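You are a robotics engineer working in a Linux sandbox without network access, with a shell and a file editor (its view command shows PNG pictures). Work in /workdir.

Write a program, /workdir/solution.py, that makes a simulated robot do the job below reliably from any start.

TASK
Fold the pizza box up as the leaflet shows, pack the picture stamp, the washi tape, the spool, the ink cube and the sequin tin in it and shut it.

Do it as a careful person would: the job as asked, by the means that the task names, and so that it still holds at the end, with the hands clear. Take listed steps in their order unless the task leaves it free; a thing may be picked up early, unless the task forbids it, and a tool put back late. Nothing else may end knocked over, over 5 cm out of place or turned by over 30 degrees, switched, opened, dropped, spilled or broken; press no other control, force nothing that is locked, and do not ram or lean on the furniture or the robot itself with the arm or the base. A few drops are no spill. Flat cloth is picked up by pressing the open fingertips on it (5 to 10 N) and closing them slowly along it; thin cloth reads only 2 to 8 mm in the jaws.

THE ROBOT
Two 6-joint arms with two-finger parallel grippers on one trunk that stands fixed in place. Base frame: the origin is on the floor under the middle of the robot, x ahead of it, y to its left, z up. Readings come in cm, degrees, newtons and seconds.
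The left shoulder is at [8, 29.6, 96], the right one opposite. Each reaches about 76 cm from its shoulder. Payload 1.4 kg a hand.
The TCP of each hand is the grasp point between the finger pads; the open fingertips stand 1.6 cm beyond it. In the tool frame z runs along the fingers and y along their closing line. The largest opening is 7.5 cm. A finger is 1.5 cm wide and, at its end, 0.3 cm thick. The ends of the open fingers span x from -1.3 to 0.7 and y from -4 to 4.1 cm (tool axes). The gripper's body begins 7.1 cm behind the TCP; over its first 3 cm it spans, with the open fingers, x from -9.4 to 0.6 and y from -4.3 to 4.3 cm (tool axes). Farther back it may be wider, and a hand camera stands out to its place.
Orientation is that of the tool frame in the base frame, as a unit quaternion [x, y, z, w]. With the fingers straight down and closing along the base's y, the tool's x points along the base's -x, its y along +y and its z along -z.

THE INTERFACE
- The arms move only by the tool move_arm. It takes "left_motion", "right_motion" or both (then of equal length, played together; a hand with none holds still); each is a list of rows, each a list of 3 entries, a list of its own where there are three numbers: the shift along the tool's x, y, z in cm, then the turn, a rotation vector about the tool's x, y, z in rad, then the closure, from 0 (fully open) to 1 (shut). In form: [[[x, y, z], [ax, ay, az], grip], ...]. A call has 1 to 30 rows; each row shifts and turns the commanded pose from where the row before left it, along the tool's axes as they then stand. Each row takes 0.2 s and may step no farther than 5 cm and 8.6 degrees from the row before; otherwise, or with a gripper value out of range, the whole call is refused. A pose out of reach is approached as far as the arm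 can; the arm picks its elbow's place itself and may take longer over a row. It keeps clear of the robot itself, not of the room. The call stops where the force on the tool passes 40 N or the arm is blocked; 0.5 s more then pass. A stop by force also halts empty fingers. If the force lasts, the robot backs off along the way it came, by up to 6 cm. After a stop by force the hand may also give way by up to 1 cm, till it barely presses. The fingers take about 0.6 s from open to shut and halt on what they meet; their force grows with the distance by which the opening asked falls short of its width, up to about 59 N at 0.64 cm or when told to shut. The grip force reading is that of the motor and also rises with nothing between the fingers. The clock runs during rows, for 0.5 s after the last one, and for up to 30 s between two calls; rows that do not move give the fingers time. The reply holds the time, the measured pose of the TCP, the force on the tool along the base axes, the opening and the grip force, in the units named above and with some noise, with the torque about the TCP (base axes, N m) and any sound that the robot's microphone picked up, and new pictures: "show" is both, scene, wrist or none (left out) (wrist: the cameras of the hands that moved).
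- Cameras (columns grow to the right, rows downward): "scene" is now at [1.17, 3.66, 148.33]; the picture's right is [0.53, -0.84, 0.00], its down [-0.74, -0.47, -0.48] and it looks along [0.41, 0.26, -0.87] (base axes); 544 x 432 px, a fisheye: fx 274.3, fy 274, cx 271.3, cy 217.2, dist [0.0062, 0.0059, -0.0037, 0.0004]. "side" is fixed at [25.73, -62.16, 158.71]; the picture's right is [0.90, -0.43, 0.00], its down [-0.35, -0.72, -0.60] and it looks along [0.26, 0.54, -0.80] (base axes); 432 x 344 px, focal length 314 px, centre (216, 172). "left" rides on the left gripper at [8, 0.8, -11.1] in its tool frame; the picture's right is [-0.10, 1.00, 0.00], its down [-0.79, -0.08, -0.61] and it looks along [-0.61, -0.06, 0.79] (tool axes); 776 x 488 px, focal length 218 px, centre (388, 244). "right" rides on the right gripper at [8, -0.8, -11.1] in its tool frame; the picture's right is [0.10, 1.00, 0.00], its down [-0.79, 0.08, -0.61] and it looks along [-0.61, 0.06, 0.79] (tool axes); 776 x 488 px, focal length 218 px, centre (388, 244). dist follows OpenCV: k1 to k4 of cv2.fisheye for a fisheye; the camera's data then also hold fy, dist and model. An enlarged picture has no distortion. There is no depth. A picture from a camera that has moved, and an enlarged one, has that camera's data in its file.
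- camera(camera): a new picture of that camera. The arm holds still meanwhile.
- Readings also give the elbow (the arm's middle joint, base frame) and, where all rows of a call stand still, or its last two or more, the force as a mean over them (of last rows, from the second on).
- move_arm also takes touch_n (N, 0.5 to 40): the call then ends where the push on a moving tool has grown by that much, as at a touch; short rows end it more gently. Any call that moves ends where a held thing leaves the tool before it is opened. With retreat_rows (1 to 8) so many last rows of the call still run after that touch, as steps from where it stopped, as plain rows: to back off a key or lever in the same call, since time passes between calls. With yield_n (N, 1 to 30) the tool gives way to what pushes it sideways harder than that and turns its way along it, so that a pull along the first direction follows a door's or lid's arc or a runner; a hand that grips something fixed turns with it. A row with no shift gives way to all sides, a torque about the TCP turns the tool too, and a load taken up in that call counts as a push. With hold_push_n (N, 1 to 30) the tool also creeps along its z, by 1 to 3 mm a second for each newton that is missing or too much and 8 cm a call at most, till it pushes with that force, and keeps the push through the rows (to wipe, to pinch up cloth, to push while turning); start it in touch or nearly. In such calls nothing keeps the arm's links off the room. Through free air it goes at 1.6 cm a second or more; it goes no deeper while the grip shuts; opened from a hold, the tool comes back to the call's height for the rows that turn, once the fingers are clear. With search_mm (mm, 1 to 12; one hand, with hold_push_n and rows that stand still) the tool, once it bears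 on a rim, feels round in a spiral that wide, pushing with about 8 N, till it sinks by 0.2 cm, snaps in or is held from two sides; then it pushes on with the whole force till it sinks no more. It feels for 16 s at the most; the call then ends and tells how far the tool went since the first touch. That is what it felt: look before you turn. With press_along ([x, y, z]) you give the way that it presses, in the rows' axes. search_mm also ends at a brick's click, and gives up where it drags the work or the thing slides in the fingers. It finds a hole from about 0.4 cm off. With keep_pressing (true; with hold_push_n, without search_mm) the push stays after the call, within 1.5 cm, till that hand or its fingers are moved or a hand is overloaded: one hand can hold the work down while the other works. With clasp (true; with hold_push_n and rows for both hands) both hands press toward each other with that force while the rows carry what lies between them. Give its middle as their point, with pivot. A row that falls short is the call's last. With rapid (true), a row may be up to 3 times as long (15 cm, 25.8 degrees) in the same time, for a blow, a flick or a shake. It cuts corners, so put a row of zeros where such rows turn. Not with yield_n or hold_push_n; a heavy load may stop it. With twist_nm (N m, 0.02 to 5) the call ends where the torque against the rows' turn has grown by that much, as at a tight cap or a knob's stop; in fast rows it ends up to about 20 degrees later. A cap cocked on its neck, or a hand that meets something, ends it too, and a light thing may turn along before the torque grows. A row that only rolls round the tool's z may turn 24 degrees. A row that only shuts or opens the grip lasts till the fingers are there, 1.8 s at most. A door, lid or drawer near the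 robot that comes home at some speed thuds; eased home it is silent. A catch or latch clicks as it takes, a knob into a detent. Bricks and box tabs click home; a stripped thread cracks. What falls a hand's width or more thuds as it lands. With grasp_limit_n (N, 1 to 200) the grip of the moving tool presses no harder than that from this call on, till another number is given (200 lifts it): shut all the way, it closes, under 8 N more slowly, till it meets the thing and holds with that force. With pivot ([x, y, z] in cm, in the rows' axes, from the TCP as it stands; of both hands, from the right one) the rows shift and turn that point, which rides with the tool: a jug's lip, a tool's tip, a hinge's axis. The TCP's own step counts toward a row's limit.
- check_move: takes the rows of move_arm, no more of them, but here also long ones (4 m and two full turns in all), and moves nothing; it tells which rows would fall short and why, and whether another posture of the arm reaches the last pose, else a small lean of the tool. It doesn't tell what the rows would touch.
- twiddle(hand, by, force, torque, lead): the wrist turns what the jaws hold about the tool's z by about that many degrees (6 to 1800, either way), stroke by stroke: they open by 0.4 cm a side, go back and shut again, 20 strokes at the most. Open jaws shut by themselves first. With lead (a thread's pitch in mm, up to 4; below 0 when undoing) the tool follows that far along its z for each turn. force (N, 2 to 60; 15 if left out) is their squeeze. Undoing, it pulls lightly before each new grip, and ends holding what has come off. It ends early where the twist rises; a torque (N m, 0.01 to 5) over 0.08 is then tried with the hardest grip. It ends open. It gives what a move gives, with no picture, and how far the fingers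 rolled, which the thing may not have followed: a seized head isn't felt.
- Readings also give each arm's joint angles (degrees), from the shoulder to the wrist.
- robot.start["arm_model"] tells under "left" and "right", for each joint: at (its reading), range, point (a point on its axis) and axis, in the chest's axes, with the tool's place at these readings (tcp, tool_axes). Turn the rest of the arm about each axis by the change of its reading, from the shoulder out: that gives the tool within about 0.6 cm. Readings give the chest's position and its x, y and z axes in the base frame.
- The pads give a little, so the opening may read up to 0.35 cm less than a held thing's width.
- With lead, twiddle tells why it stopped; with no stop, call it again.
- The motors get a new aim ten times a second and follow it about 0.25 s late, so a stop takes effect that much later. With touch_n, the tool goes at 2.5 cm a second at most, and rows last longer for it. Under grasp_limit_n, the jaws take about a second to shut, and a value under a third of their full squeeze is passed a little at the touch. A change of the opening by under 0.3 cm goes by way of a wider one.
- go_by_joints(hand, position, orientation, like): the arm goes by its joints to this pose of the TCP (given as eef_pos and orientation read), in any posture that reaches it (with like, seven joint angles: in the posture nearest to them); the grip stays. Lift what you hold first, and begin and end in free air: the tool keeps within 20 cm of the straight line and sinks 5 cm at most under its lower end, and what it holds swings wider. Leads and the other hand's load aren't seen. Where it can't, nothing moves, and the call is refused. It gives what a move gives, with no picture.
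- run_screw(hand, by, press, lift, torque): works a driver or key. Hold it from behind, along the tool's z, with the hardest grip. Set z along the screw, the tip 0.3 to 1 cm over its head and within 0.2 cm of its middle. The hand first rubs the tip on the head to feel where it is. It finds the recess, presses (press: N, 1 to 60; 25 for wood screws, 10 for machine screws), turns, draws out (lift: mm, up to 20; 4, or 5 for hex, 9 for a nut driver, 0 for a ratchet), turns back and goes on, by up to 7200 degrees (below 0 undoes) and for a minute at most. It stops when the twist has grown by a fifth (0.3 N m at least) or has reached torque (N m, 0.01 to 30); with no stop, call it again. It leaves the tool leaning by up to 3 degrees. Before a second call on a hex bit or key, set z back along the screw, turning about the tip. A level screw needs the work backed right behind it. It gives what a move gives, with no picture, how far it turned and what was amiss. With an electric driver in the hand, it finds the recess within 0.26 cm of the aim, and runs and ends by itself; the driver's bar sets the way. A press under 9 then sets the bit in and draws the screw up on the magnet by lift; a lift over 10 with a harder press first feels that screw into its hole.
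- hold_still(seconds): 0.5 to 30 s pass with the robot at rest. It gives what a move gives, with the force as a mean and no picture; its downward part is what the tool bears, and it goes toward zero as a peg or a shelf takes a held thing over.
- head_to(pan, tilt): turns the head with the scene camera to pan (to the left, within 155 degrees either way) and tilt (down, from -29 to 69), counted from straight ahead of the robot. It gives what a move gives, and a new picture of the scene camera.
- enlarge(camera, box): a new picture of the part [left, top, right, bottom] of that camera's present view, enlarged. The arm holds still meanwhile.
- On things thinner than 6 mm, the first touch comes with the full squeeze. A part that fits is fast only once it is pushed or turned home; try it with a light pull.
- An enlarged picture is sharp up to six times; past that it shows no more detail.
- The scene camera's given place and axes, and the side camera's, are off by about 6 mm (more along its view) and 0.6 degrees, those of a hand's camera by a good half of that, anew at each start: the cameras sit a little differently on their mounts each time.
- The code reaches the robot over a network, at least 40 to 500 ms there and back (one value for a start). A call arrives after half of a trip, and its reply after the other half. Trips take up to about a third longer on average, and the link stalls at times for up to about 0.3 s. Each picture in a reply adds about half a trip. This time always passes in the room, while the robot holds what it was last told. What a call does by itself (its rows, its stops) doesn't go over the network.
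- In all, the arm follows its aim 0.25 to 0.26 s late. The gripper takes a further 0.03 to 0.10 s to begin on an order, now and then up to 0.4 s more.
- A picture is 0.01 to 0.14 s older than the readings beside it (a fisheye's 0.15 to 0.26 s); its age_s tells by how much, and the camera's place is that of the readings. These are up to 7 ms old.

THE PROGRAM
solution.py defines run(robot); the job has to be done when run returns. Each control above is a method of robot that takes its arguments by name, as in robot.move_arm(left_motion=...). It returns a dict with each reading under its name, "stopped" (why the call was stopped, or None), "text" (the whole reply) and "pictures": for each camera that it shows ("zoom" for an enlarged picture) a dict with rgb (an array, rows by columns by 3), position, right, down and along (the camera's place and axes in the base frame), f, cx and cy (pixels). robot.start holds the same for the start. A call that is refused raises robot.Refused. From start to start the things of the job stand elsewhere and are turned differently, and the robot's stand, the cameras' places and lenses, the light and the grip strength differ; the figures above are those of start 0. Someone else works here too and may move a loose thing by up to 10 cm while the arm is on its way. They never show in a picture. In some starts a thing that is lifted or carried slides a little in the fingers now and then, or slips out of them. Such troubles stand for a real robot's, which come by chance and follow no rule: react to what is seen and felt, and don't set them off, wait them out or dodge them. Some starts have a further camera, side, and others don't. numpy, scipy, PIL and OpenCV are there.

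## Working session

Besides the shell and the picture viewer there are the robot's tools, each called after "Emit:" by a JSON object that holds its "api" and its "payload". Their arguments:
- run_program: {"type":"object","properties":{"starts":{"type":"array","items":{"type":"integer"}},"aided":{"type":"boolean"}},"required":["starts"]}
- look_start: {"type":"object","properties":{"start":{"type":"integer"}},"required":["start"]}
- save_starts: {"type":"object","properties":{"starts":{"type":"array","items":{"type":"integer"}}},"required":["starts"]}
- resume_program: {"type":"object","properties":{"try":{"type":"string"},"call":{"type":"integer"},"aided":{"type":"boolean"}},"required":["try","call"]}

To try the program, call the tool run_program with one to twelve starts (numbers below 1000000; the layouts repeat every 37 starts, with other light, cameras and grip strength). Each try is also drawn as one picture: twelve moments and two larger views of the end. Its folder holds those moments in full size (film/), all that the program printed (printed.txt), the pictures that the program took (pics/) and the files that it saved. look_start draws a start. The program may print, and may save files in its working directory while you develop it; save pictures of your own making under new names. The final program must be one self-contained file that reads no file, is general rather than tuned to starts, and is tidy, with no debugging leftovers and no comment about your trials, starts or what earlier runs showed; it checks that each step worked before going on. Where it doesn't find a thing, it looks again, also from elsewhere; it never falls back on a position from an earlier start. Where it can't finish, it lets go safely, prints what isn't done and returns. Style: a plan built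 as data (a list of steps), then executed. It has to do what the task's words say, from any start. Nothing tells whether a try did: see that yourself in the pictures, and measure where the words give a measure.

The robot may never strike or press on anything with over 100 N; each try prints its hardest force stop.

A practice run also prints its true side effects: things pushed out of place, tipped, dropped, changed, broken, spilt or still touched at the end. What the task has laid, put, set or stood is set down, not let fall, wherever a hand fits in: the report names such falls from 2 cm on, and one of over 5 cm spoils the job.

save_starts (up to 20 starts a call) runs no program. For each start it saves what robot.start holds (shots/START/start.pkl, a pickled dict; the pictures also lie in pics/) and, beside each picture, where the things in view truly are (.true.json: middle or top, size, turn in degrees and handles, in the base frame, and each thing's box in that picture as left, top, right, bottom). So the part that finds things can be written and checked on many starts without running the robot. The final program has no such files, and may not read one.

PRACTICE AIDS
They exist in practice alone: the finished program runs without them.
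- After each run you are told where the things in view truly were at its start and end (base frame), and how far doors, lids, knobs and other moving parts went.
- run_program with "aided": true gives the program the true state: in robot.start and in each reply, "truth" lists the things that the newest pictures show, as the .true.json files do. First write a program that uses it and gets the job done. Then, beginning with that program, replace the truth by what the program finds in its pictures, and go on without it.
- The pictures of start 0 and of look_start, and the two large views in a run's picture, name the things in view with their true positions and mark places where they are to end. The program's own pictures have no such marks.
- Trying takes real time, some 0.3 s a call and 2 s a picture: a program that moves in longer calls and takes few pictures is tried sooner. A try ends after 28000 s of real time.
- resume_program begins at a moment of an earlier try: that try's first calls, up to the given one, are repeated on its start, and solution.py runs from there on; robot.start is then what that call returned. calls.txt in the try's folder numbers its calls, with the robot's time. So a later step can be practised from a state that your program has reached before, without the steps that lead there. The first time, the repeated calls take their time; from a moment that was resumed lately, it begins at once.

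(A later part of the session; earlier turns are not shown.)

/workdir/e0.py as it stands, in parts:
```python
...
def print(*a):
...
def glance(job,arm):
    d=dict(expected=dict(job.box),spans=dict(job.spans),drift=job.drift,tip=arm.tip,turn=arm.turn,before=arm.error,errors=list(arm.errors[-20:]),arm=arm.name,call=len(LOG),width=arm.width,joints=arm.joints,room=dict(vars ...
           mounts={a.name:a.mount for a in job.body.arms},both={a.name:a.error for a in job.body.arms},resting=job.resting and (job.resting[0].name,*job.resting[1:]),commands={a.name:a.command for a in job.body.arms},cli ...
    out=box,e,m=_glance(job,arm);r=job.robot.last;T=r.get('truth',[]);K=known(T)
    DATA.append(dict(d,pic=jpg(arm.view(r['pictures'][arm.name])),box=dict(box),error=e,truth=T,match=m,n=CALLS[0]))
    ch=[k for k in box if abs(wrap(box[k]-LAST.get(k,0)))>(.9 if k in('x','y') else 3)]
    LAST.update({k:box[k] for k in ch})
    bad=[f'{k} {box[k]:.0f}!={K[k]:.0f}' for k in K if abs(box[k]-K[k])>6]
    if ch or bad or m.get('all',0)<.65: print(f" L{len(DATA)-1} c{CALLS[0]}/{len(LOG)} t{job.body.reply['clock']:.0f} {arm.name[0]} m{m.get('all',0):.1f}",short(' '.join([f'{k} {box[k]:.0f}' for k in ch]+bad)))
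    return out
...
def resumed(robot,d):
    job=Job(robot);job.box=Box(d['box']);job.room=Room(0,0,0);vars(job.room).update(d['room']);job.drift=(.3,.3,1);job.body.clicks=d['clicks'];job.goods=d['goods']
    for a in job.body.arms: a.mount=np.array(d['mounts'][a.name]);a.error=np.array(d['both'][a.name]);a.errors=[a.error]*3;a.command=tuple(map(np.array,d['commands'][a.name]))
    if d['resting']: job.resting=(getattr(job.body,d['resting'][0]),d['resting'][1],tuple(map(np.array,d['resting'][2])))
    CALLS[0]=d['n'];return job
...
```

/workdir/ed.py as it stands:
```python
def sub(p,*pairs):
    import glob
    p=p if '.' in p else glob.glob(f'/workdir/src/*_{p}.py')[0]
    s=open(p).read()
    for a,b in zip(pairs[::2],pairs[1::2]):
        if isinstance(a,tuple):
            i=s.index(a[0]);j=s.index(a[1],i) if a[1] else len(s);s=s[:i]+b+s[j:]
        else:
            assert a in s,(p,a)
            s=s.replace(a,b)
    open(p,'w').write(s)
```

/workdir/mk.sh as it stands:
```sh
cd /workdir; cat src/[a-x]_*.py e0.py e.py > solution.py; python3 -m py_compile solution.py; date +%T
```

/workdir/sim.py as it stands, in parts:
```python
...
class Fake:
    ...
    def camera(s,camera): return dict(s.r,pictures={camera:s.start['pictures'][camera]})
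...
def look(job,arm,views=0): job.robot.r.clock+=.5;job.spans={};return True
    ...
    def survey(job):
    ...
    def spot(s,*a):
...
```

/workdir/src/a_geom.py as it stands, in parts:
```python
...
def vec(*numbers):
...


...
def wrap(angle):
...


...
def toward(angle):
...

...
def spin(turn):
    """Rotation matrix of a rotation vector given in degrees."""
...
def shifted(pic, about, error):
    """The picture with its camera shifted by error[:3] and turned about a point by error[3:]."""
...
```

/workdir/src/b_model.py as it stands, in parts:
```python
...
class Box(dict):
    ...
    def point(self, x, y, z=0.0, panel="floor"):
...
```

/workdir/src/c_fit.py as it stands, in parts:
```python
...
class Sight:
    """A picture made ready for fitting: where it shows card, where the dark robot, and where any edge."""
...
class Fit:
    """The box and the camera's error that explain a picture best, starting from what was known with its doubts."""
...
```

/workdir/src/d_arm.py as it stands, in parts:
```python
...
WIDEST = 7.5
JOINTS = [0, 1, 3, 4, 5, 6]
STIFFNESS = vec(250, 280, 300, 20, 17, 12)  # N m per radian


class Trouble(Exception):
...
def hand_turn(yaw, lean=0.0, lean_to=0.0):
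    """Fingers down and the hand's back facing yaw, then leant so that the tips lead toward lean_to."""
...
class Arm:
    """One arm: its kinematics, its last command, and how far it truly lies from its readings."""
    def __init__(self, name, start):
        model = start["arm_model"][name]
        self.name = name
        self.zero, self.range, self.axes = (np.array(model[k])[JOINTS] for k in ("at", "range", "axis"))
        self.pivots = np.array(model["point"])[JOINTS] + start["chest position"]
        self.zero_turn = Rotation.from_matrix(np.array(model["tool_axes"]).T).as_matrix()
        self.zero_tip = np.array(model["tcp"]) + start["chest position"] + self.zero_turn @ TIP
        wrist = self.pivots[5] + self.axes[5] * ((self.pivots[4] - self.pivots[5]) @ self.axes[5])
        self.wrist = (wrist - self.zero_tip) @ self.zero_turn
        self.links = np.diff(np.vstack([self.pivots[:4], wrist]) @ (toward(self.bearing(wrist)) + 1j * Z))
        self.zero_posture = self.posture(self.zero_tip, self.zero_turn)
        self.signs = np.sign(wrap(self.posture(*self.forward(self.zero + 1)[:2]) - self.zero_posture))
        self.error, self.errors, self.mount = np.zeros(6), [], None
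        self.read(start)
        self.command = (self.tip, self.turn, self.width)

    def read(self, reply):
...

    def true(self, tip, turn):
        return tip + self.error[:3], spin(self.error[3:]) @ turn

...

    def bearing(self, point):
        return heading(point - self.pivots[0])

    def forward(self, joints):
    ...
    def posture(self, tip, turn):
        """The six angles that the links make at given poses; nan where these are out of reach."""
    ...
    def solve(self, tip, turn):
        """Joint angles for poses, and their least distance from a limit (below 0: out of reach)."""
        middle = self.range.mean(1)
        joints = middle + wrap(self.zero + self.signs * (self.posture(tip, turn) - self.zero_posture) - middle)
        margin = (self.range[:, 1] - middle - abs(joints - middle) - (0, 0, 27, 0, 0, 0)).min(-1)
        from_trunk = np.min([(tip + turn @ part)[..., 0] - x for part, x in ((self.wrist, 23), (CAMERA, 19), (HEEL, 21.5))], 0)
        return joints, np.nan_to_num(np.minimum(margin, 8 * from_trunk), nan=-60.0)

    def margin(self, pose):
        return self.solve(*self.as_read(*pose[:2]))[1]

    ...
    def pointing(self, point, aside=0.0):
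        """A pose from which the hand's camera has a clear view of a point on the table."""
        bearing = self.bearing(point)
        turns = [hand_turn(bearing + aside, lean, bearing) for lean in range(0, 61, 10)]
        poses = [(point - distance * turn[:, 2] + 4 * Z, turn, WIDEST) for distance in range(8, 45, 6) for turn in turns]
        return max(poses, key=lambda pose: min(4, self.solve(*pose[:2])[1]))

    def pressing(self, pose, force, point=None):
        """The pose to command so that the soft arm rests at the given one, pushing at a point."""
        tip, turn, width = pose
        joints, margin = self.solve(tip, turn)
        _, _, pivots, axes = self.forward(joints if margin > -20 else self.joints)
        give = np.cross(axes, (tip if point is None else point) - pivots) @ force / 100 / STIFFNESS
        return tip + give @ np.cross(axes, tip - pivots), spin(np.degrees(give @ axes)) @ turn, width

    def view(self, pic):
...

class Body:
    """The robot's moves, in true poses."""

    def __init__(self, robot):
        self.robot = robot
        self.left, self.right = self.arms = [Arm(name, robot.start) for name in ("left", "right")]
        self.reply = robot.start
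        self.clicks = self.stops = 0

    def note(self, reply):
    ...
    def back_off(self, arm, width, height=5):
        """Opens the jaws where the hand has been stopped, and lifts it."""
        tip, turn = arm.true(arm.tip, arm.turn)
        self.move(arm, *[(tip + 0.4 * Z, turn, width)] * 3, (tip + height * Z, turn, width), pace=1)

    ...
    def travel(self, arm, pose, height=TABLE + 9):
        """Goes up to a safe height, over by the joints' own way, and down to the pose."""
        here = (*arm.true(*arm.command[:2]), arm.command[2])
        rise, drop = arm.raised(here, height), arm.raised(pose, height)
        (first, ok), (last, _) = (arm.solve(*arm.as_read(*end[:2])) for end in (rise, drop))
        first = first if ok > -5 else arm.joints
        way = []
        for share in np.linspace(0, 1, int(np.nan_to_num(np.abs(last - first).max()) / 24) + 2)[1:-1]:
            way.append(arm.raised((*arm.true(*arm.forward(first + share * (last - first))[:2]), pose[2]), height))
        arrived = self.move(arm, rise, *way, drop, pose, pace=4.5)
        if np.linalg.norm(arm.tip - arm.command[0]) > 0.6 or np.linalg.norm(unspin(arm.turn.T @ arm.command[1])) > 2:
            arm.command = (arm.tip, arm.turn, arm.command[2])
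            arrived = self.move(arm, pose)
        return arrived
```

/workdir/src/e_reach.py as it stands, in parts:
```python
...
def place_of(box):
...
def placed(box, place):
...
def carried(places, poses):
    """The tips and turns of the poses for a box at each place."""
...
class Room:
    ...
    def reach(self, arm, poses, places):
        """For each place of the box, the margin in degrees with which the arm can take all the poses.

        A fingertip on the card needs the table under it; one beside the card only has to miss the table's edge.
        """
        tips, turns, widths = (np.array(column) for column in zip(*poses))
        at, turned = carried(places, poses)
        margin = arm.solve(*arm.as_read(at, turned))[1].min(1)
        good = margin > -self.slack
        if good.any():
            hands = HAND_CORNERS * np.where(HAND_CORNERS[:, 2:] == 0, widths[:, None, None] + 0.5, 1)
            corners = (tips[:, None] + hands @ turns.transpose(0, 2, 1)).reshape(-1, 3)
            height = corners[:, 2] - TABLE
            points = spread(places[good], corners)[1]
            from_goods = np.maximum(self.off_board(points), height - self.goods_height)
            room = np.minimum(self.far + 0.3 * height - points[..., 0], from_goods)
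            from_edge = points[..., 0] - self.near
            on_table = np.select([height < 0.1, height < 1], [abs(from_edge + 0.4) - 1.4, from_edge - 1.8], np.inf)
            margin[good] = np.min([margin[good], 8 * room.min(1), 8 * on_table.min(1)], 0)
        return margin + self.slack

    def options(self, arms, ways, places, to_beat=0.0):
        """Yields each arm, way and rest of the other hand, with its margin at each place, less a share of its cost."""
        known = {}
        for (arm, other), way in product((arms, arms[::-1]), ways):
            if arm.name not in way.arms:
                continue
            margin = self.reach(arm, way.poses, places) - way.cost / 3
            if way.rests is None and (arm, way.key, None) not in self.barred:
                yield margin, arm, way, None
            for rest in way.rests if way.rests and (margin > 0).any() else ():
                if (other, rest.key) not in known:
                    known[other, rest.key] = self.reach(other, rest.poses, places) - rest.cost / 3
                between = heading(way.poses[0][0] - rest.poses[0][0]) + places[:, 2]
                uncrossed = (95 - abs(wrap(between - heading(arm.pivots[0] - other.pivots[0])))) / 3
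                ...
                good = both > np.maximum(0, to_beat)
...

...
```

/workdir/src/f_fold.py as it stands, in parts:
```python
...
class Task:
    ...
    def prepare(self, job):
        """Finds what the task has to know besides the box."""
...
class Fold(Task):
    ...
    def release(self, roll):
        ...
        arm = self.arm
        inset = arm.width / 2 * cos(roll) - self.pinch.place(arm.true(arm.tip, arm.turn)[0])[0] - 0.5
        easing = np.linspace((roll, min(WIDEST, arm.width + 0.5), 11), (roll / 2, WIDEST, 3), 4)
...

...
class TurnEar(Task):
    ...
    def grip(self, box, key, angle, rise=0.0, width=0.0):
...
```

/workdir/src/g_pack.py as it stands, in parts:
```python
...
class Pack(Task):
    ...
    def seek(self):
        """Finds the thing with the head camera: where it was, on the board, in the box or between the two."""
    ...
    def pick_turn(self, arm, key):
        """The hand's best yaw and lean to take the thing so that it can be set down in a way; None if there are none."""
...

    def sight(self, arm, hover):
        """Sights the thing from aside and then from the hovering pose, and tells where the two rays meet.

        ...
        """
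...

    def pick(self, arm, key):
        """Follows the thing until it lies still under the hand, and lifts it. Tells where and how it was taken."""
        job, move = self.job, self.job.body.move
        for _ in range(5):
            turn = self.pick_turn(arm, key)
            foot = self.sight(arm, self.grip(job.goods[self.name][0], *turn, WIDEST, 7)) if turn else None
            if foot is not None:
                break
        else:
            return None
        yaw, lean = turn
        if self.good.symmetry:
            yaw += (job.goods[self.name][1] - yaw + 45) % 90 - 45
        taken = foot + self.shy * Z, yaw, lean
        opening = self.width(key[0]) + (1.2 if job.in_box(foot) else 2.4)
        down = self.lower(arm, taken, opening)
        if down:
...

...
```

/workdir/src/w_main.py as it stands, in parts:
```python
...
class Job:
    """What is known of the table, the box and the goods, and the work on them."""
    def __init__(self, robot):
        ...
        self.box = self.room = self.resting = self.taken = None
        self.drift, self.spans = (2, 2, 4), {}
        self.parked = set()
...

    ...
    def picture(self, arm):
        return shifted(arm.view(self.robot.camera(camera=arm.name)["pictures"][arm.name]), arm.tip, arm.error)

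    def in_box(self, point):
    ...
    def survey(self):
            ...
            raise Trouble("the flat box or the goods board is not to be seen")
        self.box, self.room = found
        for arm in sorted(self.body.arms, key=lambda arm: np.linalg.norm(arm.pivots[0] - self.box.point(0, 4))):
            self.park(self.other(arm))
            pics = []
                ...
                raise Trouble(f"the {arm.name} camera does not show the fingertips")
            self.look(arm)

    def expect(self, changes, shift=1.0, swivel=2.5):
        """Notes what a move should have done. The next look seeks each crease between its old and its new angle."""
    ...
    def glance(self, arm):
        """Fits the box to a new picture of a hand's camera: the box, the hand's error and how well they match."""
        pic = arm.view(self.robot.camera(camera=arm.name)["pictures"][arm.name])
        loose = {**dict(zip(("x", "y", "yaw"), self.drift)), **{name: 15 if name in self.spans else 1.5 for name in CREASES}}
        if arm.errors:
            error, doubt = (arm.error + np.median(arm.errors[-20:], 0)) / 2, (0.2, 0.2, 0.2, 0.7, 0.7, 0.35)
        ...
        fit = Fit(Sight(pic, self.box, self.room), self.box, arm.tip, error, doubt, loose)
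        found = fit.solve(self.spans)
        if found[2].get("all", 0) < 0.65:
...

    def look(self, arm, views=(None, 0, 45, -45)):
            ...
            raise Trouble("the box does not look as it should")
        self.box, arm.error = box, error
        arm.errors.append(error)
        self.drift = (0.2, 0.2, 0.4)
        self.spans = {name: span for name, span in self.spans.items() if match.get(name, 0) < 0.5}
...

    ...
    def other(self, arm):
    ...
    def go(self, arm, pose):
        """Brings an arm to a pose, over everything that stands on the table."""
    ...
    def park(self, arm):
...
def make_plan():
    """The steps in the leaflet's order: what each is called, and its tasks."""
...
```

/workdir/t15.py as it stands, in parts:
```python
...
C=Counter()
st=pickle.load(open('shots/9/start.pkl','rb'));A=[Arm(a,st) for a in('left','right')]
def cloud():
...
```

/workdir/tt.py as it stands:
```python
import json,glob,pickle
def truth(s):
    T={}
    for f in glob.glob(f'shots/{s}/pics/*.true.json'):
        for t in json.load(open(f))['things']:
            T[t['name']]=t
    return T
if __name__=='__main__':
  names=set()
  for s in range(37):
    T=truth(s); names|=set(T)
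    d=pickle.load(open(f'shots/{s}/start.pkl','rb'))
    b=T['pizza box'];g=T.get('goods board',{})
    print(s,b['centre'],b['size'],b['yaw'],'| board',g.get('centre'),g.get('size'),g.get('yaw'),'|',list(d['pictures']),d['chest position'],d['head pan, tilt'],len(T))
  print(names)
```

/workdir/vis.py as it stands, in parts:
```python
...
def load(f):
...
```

```bash
cd /workdir && python3 t25.py '09[136]' | awk '{s=$1; v=$(NF-2); if(s!=p)printf "\n%s:",s; p=s; printf " %s",v}'; echo; for s in 14 15 18 23 34 5; do echo $s $(grep "sight" runs/098_start$s/out.txt | grep -v None | tr -d '[]' | awk '{printf "%s %.1f; ",$2,$NF-74.8}'); done
```

```text
1: 1.1 -0.6 -0.4 -0.2 0.1
11: -0.3 0.3 -0.2 0.3 -0.4
3: 0.5 0.1 -0.3 0.1 -0.1
4: -0.0 -0.1 -0.3 -0.1 -0.5
7: 0.3 -0.0 0.2 0.1 -0.2
0: 1.2 0.4 0.0 0.4 1.4 0.4 1.0 -0.3 -0.1
12: 0.5 0.3 0.3 -0.3 -1.0
2: 0.1 -0.1 -0.1 -0.3 -0.6
14 ink -1.1; ink -0.2; spool -0.8; washi -1.0; sequin -1.0; picture -0.3;
15 ink -0.7; ink -0.1; spool -0.4; washi -0.8; sequin -0.5; picture -0.9;
18 ink -0.7; spool 0.1; spool -0.3; washi -0.2; washi -0.5; sequin -0.1; picture -0.4;
23 ink -0.9; ink -0.4; spool -0.5; washi -0.5; sequin -0.3; sequin -0.4; picture -1.0;
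34 ink 0.9; ink 0.1; spool -0.4; washi 1.0; washi 0.8; washi 0.9; washi -0.5; sequin 0.3; sequin 1.3; sequin 1.1; sequin 1.0; sequin -0.1; picture 0.0; picture 1.7; picture 1.7;
5 spool -0.2; sequin 0.2; picture -0.7; ink -0.1; washi -0.3;Traceback (most recent call last):
  File "/workdir/t25.py", line 6, in <module>
    L=pickle.load(open(f,'rb'));D=pickle.load(open(f.replace('log.','data.'),'rb'))
                                              ~~~~^^^^^^^^^^^^^^^^^^^^^^^^^^^^^^^^
FileNotFoundError: [Errno 2] No such file or directory: 'runs/093_start34/data.pkl'
```

```bash
cd /workdir && cat > t26.py <<'E'
from dev import *
import os
st=pickle.load(open('shots/9/start.pkl','rb'));A={a:Arm(a,st) for a in('left','right')}
G=[]
for f in sorted(glob.glob('runs/09[1368]_*/data.pkl')):
    D=pickle.load(open(f,'rb'))
    for n,a in A.items():
        F=[];E=[]
        for d in D:
            if d['arm']==n and d['match'].get('all',0)>.8:
                o=toward(a.bearing(d['tip']));l=np.cross(Z,o);e=d['error'];r=np.linalg.norm((d['tip']-a.pivots[0])[:2])
                F.append([d['turn'][:,2]@o,d['turn'][:,2]@l,r/10,d['turn'][:,0]@o]);E.append([e[2],e[:3]@o,e[3:]@l,e[3:]@o])
        if len(F)>8: G.append((f[5:-9],n,np.array(F),np.array(E)))
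pickle.dump(G,open('g26.pkl','wb'))
F=np.vstack([g[2]-g[2].mean(0) for g in G]);E=np.vstack([g[3]-g[3].mean(0) for g in G])
c=np.linalg.lstsq(F,E,rcond=None)[0];print(c.T,E.std(0),(E-F@c).std(0))
for f,n,F,E in G:
    if n=='left' and f[:3] in('096','098'):
        print(f,[(round(np.median(E[m,0]),1),round(np.median(E[m,2]),1)) if m.any() else '' for lo,hi in((-1,.12),(.12,.35),(.35,.55),(.55,1)) for m in [(F[:,0]>lo)&(F[:,0]<=hi)]].__str__().replace('np.float64',''))
E
python3 t26.py
```

```text
[[-0.08 -0.08 -0.05  0.04]
 [-0.12 -0.   -0.02 -0.  ]
 [ 0.69 -0.1   0.06  0.12]
 [-0.15 -0.   -0.02 -0.03]] [0.16 0.14 0.51 0.49] [0.15 0.14 0.5  0.49]
096_start13 [((-0.1), (-0.2)), ((-0.1), (-0.3)), ((-0.2), (0.4)), ((-0.0), (0.1))]
096_start16 ['', ((-0.5), (4.3)), '', ((-1.5), (5.4))]
096_start19 [((-0.7), (2.4)), ((-1.0), (2.6)), ((-1.0), (3.0)), ((-1.3), (3.1))]
096_start20 [((-0.2), (-0.8)), ((-0.2), (-0.7)), ((0.2), (-0.8)), ((0.3), (-0.8))]
096_start35 [((-0.5), (0.4)), ((-0.6), (0.9)), ((-0.8), (1.3)), ((-0.6), (0.9))]
096_start6 [((-0.2), (-0.2)), ((-0.2), (-0.0)), ((-0.3), (0.5)), ((-0.2), (0.2))]
098_start10 [((0.1), (-1.8)), ((-0.0), (-1.4)), ((0.1), (-1.4)), ((0.2), (-1.5))]
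098_start14 [((-0.3), (2.4)), ((-0.4), (2.3)), ((-0.5), (2.8)), ((-0.9), (1.9))]
098_start15 [((-0.3), (0.8)), ((-0.3), (0.9)), ((-0.5), (1.0)), ((-0.7), (1.2))]
098_start18 [((-0.3), (-1.3)), ((-0.3), (-1.4)), ((-0.2), (-0.9)), ((0.1), (-1.2))]
098_start19 [((-0.5), (2.3)), ((-0.7), (2.8)), ((-1.0), (3.1)), ((-1.3), (3.1))]
098_start23 [((-0.3), (0.3)), ((-0.5), (0.5)), ((-0.5), (0.9)), '']
098_start34 [((-0.1), (-1.8)), ((-0.2), (-1.4)), ((0.3), (-1.8)), ((0.2), (-1.4))]
098_start35 [((-0.5), (0.4)), ((-0.6), (1.6)), ((-0.6), (2.2)), ((-0.5), (0.9))]
098_start5 [((-0.2), (1.4)), ((-0.3), (1.6)), ((-0.2), (0.9)), ((-0.7), (1.7))]
098_start9 [((0.0), (-1.4)), ((-0.1), (-1.4)), ((0.1), (-1.9)), ((0.3), (-1.2))]
```

```bash
cd /workdir && cat > t27.py <<'E'
from dev import *
st=pickle.load(open('shots/9/start.pkl','rb'));A={a:Arm(a,st) for a in('left','right')}
R={k:[] for k in('const','bearing','tool','both','joints')};S=[]
for f in sorted(glob.glob('runs/09[1368]_*/data.pkl')):
    D=pickle.load(open(f,'rb'))
    for n,a in A.items():
        d=[d for d in D if d['arm']==n and d['match'].get('all',0)>.8]
        if len(d)<12: continue
        e=np.concatenate([x['error'][3:] for x in d])
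        M={'const':[np.eye(3) for x in d],'bearing':[spin(Z*a.bearing(x['tip']+x['turn']@a.wrist)) for x in d],'tool':[x['turn'] for x in d],'joints':[a.forward(x['joints'])[3][[0,1,4,5]].T for x in d]}
        M['both']=[np.c_[p,q[:,:2]] for p,q in zip(M['joints'],M['tool'])]
        for k,m in M.items():
            m=np.vstack(m);c=np.linalg.solve(m.T@m+.05*np.eye(m.shape[1]),m.T@e);R[k].append((e-m@c).reshape(-1,3))
        S.append(c)
for k in R: print(k,np.vstack(R[k]).std(0))
print(np.mean(S,0),np.std(S,0));print(np.array(S)[-12:])
E
python3 t27.py
```

```text
const [0.52 0.54 0.16]
bearing [0.48 0.5  0.16]
tool [1.11 1.29 0.33]
both [0.36 0.28 0.22]
joints [0.4  0.31 0.23]
[-0.05  0.13  0.24  0.03 -0.04 -0.04] [1.37 1.8  1.24 1.7  0.21 0.25]
[[ 0.1   0.85  0.69  0.48 -0.12 -0.13]
 [ 1.04  2.87 -2.95 -0.22  0.22  0.03]
 [-2.33 -1.67 -0.49 -3.42  0.04  0.18]
 [ 0.16  0.88  1.15 -1.47  0.24  0.08]
 [ 0.21 -1.13  0.61  0.33 -0.12 -0.32]
 [-1.4  -1.24 -2.45  1.21  0.19 -0.1 ]
 [-0.3  -3.69 -0.8   0.23 -0.18  0.18]
 [-1.75 -0.91 -1.3  -2.58  0.09  0.29]
 [-2.2   1.56  0.02 -1.97  0.02  0.05]
 [ 1.27 -1.5   1.15  1.84 -0.13 -0.6 ]
 [ 0.08 -1.28 -0.49 -2.05  0.03 -0.1 ]
 [-0.03  3.27  3.06 -0.29 -0.34 -0.38]]
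```

```bash
cd /workdir
cp -r src src_098; cat > p.py <<'E'
from ed import sub
sub('arm','self.error, self.errors, self.mount = np.zeros(6), [], None','self.offsets, self.error, self.mount = np.zeros(6), np.zeros(6), None',
('    def true(self','    def bearing'),'''    def leverage(self, tip, turn):
        """How far one degree at each joint shifts and turns the hand at a pose."""
        joints = self.solve(tip, turn)[0]
        _, _, pivots, axes = self.forward(self.joints if np.isnan(joints).any() else joints)
        return np.c_[np.radians(np.cross(axes, tip - pivots)), axes]

    def error_at(self, tip, turn):
        """The shift and turn from the reading to a true pose: by the joints' offsets, and what the last look added."""
        return self.offsets @ self.leverage(tip, turn) + self.error

    def true(self, tip, turn):
        pose = tip, turn
        for _ in range(3):
            error = self.error_at(*pose)
            pose = tip + error[:3], spin(error[3:]) @ turn
        return pose

    def as_read(self, tip, turn):
        error = self.error_at(tip, turn)
        return tip - error[:3], spin(-error[3:]) @ turn

    def pose(self):
        return self.true(self.tip, self.turn)

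''','"""Joint angles for poses, and','"""The joints\' readings for true poses, and',
'''        joints = middle + wrap(self.zero + self.signs * (self.posture(tip, turn) - self.zero_posture) - middle)
''','''        bent = self.signs * (self.posture(tip, turn) - self.zero_posture)
        joints = middle + wrap(self.zero + bent - self.offsets - middle)
''','self.solve(*self.as_read(*pose[:2]))[1]','self.solve(*pose[:2])[1]',
'min(4, self.solve(*pose[:2])[1])','min(4, self.margin(pose))',
'''        joints, margin = self.solve(tip, turn)
        _, _, pivots, axes = self.forward(joints if margin > -20 else self.joints)
        give = np.cross(axes, (tip if point is None else point) - pivots) @ force / 100 / STIFFNESS
        return tip + give @ np.cross(axes, tip - pivots), spin(np.degrees(give @ axes)) @ turn, width
''','''        leverage = self.leverage(tip, turn)
        moment = np.cross(np.zeros(3) if point is None else point - tip, force)
        give = np.degrees(leverage @ np.r_[np.degrees(force), moment] / 100 / STIFFNESS) @ leverage
        return tip + give[:3], spin(give[3:]) @ turn, width
''','(arm.solve(*arm.as_read(*end[:2])) for end','(arm.solve(*end[:2]) for end',
'''        tip, turn = arm.true(arm.tip, arm.turn)
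        self.move(arm, *[(tip + 0.4''','''        tip, turn = arm.pose()
        self.move(arm, *[(tip + 0.4''',
'''class Body:
''','''def calibrate(arms, sightings, rough):
    """Sets the offsets of all joints from looks at the blank, and tells its true place.

    A sighting holds the arm, its true pose and its error as found, and the place found with them.
    """
    rows, values = np.zeros((len(sightings), 15, 6)), np.zeros((len(sightings), 6))
    for row, value, (arm, (tip, turn), error, place) in zip(rows, values, sightings):
        along = np.array([(*X, 0, 0, 0), (*Y, 0, 0, 0), (*np.radians(np.cross(Z, tip - place)), *Z)])
        first = 6 * arms.index(arm)
        row[first:first + 6], row[12:] = arm.leverage(tip, turn) / SCATTER, -along / SCATTER
        value[:] = (error - wrap(place - rough) @ along) / SCATTER
    trust = np.ones(len(sightings))
    for _ in range(4):
        found = np.linalg.solve(np.einsum("k,kia,kja->ij", trust, rows, rows) + np.eye(15) / 1.5 ** 2,
                                np.einsum("k,kia,ka->i", trust, rows, values))
        trust = 1 / (1 + ((values - found @ rows) ** 2).sum(1) / 20)
    for arm, offsets in zip(arms, found[:12].reshape(2, 6)):
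        arm.offsets, arm.error = offsets, np.zeros(6)
    return rough + found[12:]


class Body:
''','# N m per radian\n','# N m per radian\nSCATTER = vec(0.15, 0.15, 0.15, 0.4, 0.4, 0.4)  # of the hand\'s error about what the offsets of its joints explain\n')
sub('reach','arm.solve(*arm.as_read(at, turned))[1]','arm.solve(at, turned)[1]',
'''    def options(self''','''    def viewpoints(self, arm, box, count):
        """Poses over the blank that differ so as to tell most about the offsets of an arm's joints."""
        poses, origin, here = [], placed(box, (0, 0, 0)), place_of(box)[None]
        for x, y, aside, (lean, lean_aside), distance in product(
                (-10, 0, 10), (-11, 4, 20), (-60, 0, 60), ((0, 0), (22, 0), (42, 0), (30, 60), (30, -60)), (8, 15)):
            bearing = arm.bearing(box.point(x, y)) - box["yaw"]
            turn = hand_turn(bearing + aside, lean, bearing + lean_aside)
            pose = origin.point(x, y, 2) - distance * turn[:, 2], turn, WIDEST
            if self.reach(arm, [pose], here)[0] > 4:
                poses.append((*(part[0, 0] for part in carried(here, [pose])), WIDEST))
        gains = np.array([rows @ rows.T for rows in (arm.leverage(*pose[:2]) / SCATTER for pose in poses)])
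        chosen = []
        for _ in range(min(count, len(poses))):
            chosen.append(np.linalg.det(np.eye(6) + gains[chosen].sum(0) + gains).argmax())
        return [poses[number] for number in chosen]

    def options(self''')
sub('fold','self.pinch.place(arm.true(arm.tip, arm.turn)[0])[0] - 0.5','self.pinch.place(arm.pose()[0])[0] - 0.5','pinch.place(arm.true(arm.tip, arm.turn)[0])','pinch.place(arm.pose()[0])')
sub('lid','arm.true(arm.tip, arm.turn)','arm.pose()')
sub('main','''        return shifted(arm.view(self.robot.camera(camera=arm.name)["pictures"][arm.name]), arm.tip, arm.error)
''','''        pic = arm.view(self.robot.camera(camera=arm.name)["pictures"][arm.name])
        return shifted(pic, arm.tip, arm.error_at(*arm.pose()))
''','''        self.box, self.room = found
''','''        self.box, self.room = found
        rough, sightings = place_of(self.box), []
''','''            self.look(arm)

    def expect''','''            for pose in (None, *self.room.viewpoints(arm, self.box, 8)):
                if pose:
                    self.go(arm, pose)
                self.drift = (0.7, 0.7, 1.5) if pose else (2, 2, 4)
                if self.look(arm, views=[None]) if pose else self.look(arm):
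                    sightings.append((arm, arm.pose(), arm.error_at(*arm.pose()), place_of(self.box)))
                    self.box = placed(self.box, calibrate(self.body.arms, sightings, rough))
        self.doubt = (0.2, 0.2, 0.2, 0.7, 0.7, 0.35)

    def expect''','self.drift, self.spans = (2, 2, 4), {}','self.drift, self.doubt, self.spans = (2, 2, 4), (0.7, 0.7, 0.6, 3, 3, 2), {}',
('        if arm.errors:','        found = fit.solve'),'''        error = arm.error_at(*arm.pose()) - 0.4 * arm.error
        fit = Fit(Sight(pic, self.box, self.room), self.box, arm.tip, error, self.doubt, loose)
''','''        self.box, arm.error = box, error
        arm.errors.append(error)
''','''        self.box, arm.error = box, arm.error + error - arm.error_at(*arm.pose())
''','''        tip, turn = arm.true(arm.tip, arm.turn)
''','''        tip, turn = arm.pose()
''')
sub('pack',('    def sight(self','        if self.good.symmetry:\n            yaw +='),'''    def pick(self, arm, key):
        """Follows the thing until it lies still under the hand, and lifts it. Tells where and how it was taken."""
        job, move = self.job, self.job.body.move
        for _ in range(5):
            foot, turn = job.goods[self.name][0], self.pick_turn(arm, key)
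            if not turn:
                return None
            job.go(arm, self.grip(foot, *turn, WIDEST, 7))
            if not self.spot(job.picture(arm), foot, 14):
                self.seek()
            elif np.linalg.norm(job.goods[self.name][0] - foot) < 1.5 and self.pick_turn(arm, key):
                break
        else:
            return None
        (foot, lies), (yaw, lean) = job.goods[self.name], turn
''','(job.goods[self.name][1] - yaw + 45)','(lies - yaw + 45)')
import re
s=open('e0.py').read()
s=s.replace("before=arm.error,errors=list(arm.errors[-20:]),","before=arm.error_at(*arm.pose())-.4*arm.error,model=arm.error_at(*arm.pose())-arm.error,offsets={a.name:a.offsets for a in job.body.arms},")
s=s.replace("a.errors=[a.error]*3;","a.offsets=np.array(d['offsets'][a.name]);").replace("job.drift=(.3,.3,1);","job.drift=(.3,.3,1);job.doubt=(.2,.2,.2,.7,.7,.35);")
open('e0.py','w').write(s)
E
python3 p.py; cat rs.py; cat > e.py <<'E'
def main(robot):
    job=Job(robot);job.survey();n=len(DATA)
    T={t['name']:t for t in robot.start['truth']}['pizza box']
    print('R box err',(place_of(job.box)-(*T['centre'][:2],T['yaw'])).round(1),[a.offsets.round(1) for a in job.body.arms],n,job.body.reply['clock'])
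    for arm in job.body.arms[::-1]:
        job.park(job.other(arm))
        for x,y,aside in((0,0,80),(0,-10,-80),(0,20,30),(5,5,-30)):
            job.go(arm,arm.pointing(job.box.point(x,y),aside));job.look(arm)
    for t in make_plan()[7][1]:
        t.prepare(job);foot=job.goods[t.name][0];turn=t.pick_turn(arm,(90,26))
        if turn: job.go(arm,t.grip(foot,*turn,WIDEST,7));t.spot(job.picture(arm),foot,14)
E
sh mk.sh; python3 sim.py smoke; python3 sim.py 8 14
```

```text
# python3 rs.py RUN LOOK 'code'  -> writes e.py resuming after that look
import sys,pickle,numpy as np
d=pickle.load(open(f'runs/{sys.argv[1]}/data.pkl','rb'))[int(sys.argv[2])]
d['both'][d['arm']]=d['error']
def pl(v):
    if isinstance(v,dict): return {k:pl(x) for k,x in v.items()}
    if isinstance(v,tuple): return tuple(map(pl,v))
    if isinstance(v,(np.ndarray,np.generic)): return np.round(v,5).tolist()
    return v
S={k:pl(d[k]) for k in('box','room','clicks','goods','mounts','both','commands','resting','n')}
open('e.py','w').write(f'def main(robot):\n    job=resumed(robot,{S})\n    job.goods={{k:(np.array(v[0]),v[1]) for k,v in job.goods.items()}}\n'+''.join('    '+l+'\n' for l in sys.argv[3].split('\n')))
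print('call',d['n'])
03:04:36
 spot 35 ink cube [29.8 32.5 74.8] [0.4 0.3]
 spot 37 spool [29.2 23.2 74.8] [0.6 0.5]
 spot 39 washi tape [36.1 17.8 74.8] [0.6 0.4]
 spot 41 sequin tin [37.8 36.2 74.8] [0.7 0.5]
 spot 43 picture stamp [36.9 26.9 74.8] [0.7 0.4]
 L0 c44/0 t0 r m0.9 x 44 y -10 yaw 153
14 cpu 43 clock 1346 bad 0 ||lc|||||||||
8 cpu 47 clock 1375 bad 0 ||lc|||rc||rc||||
```

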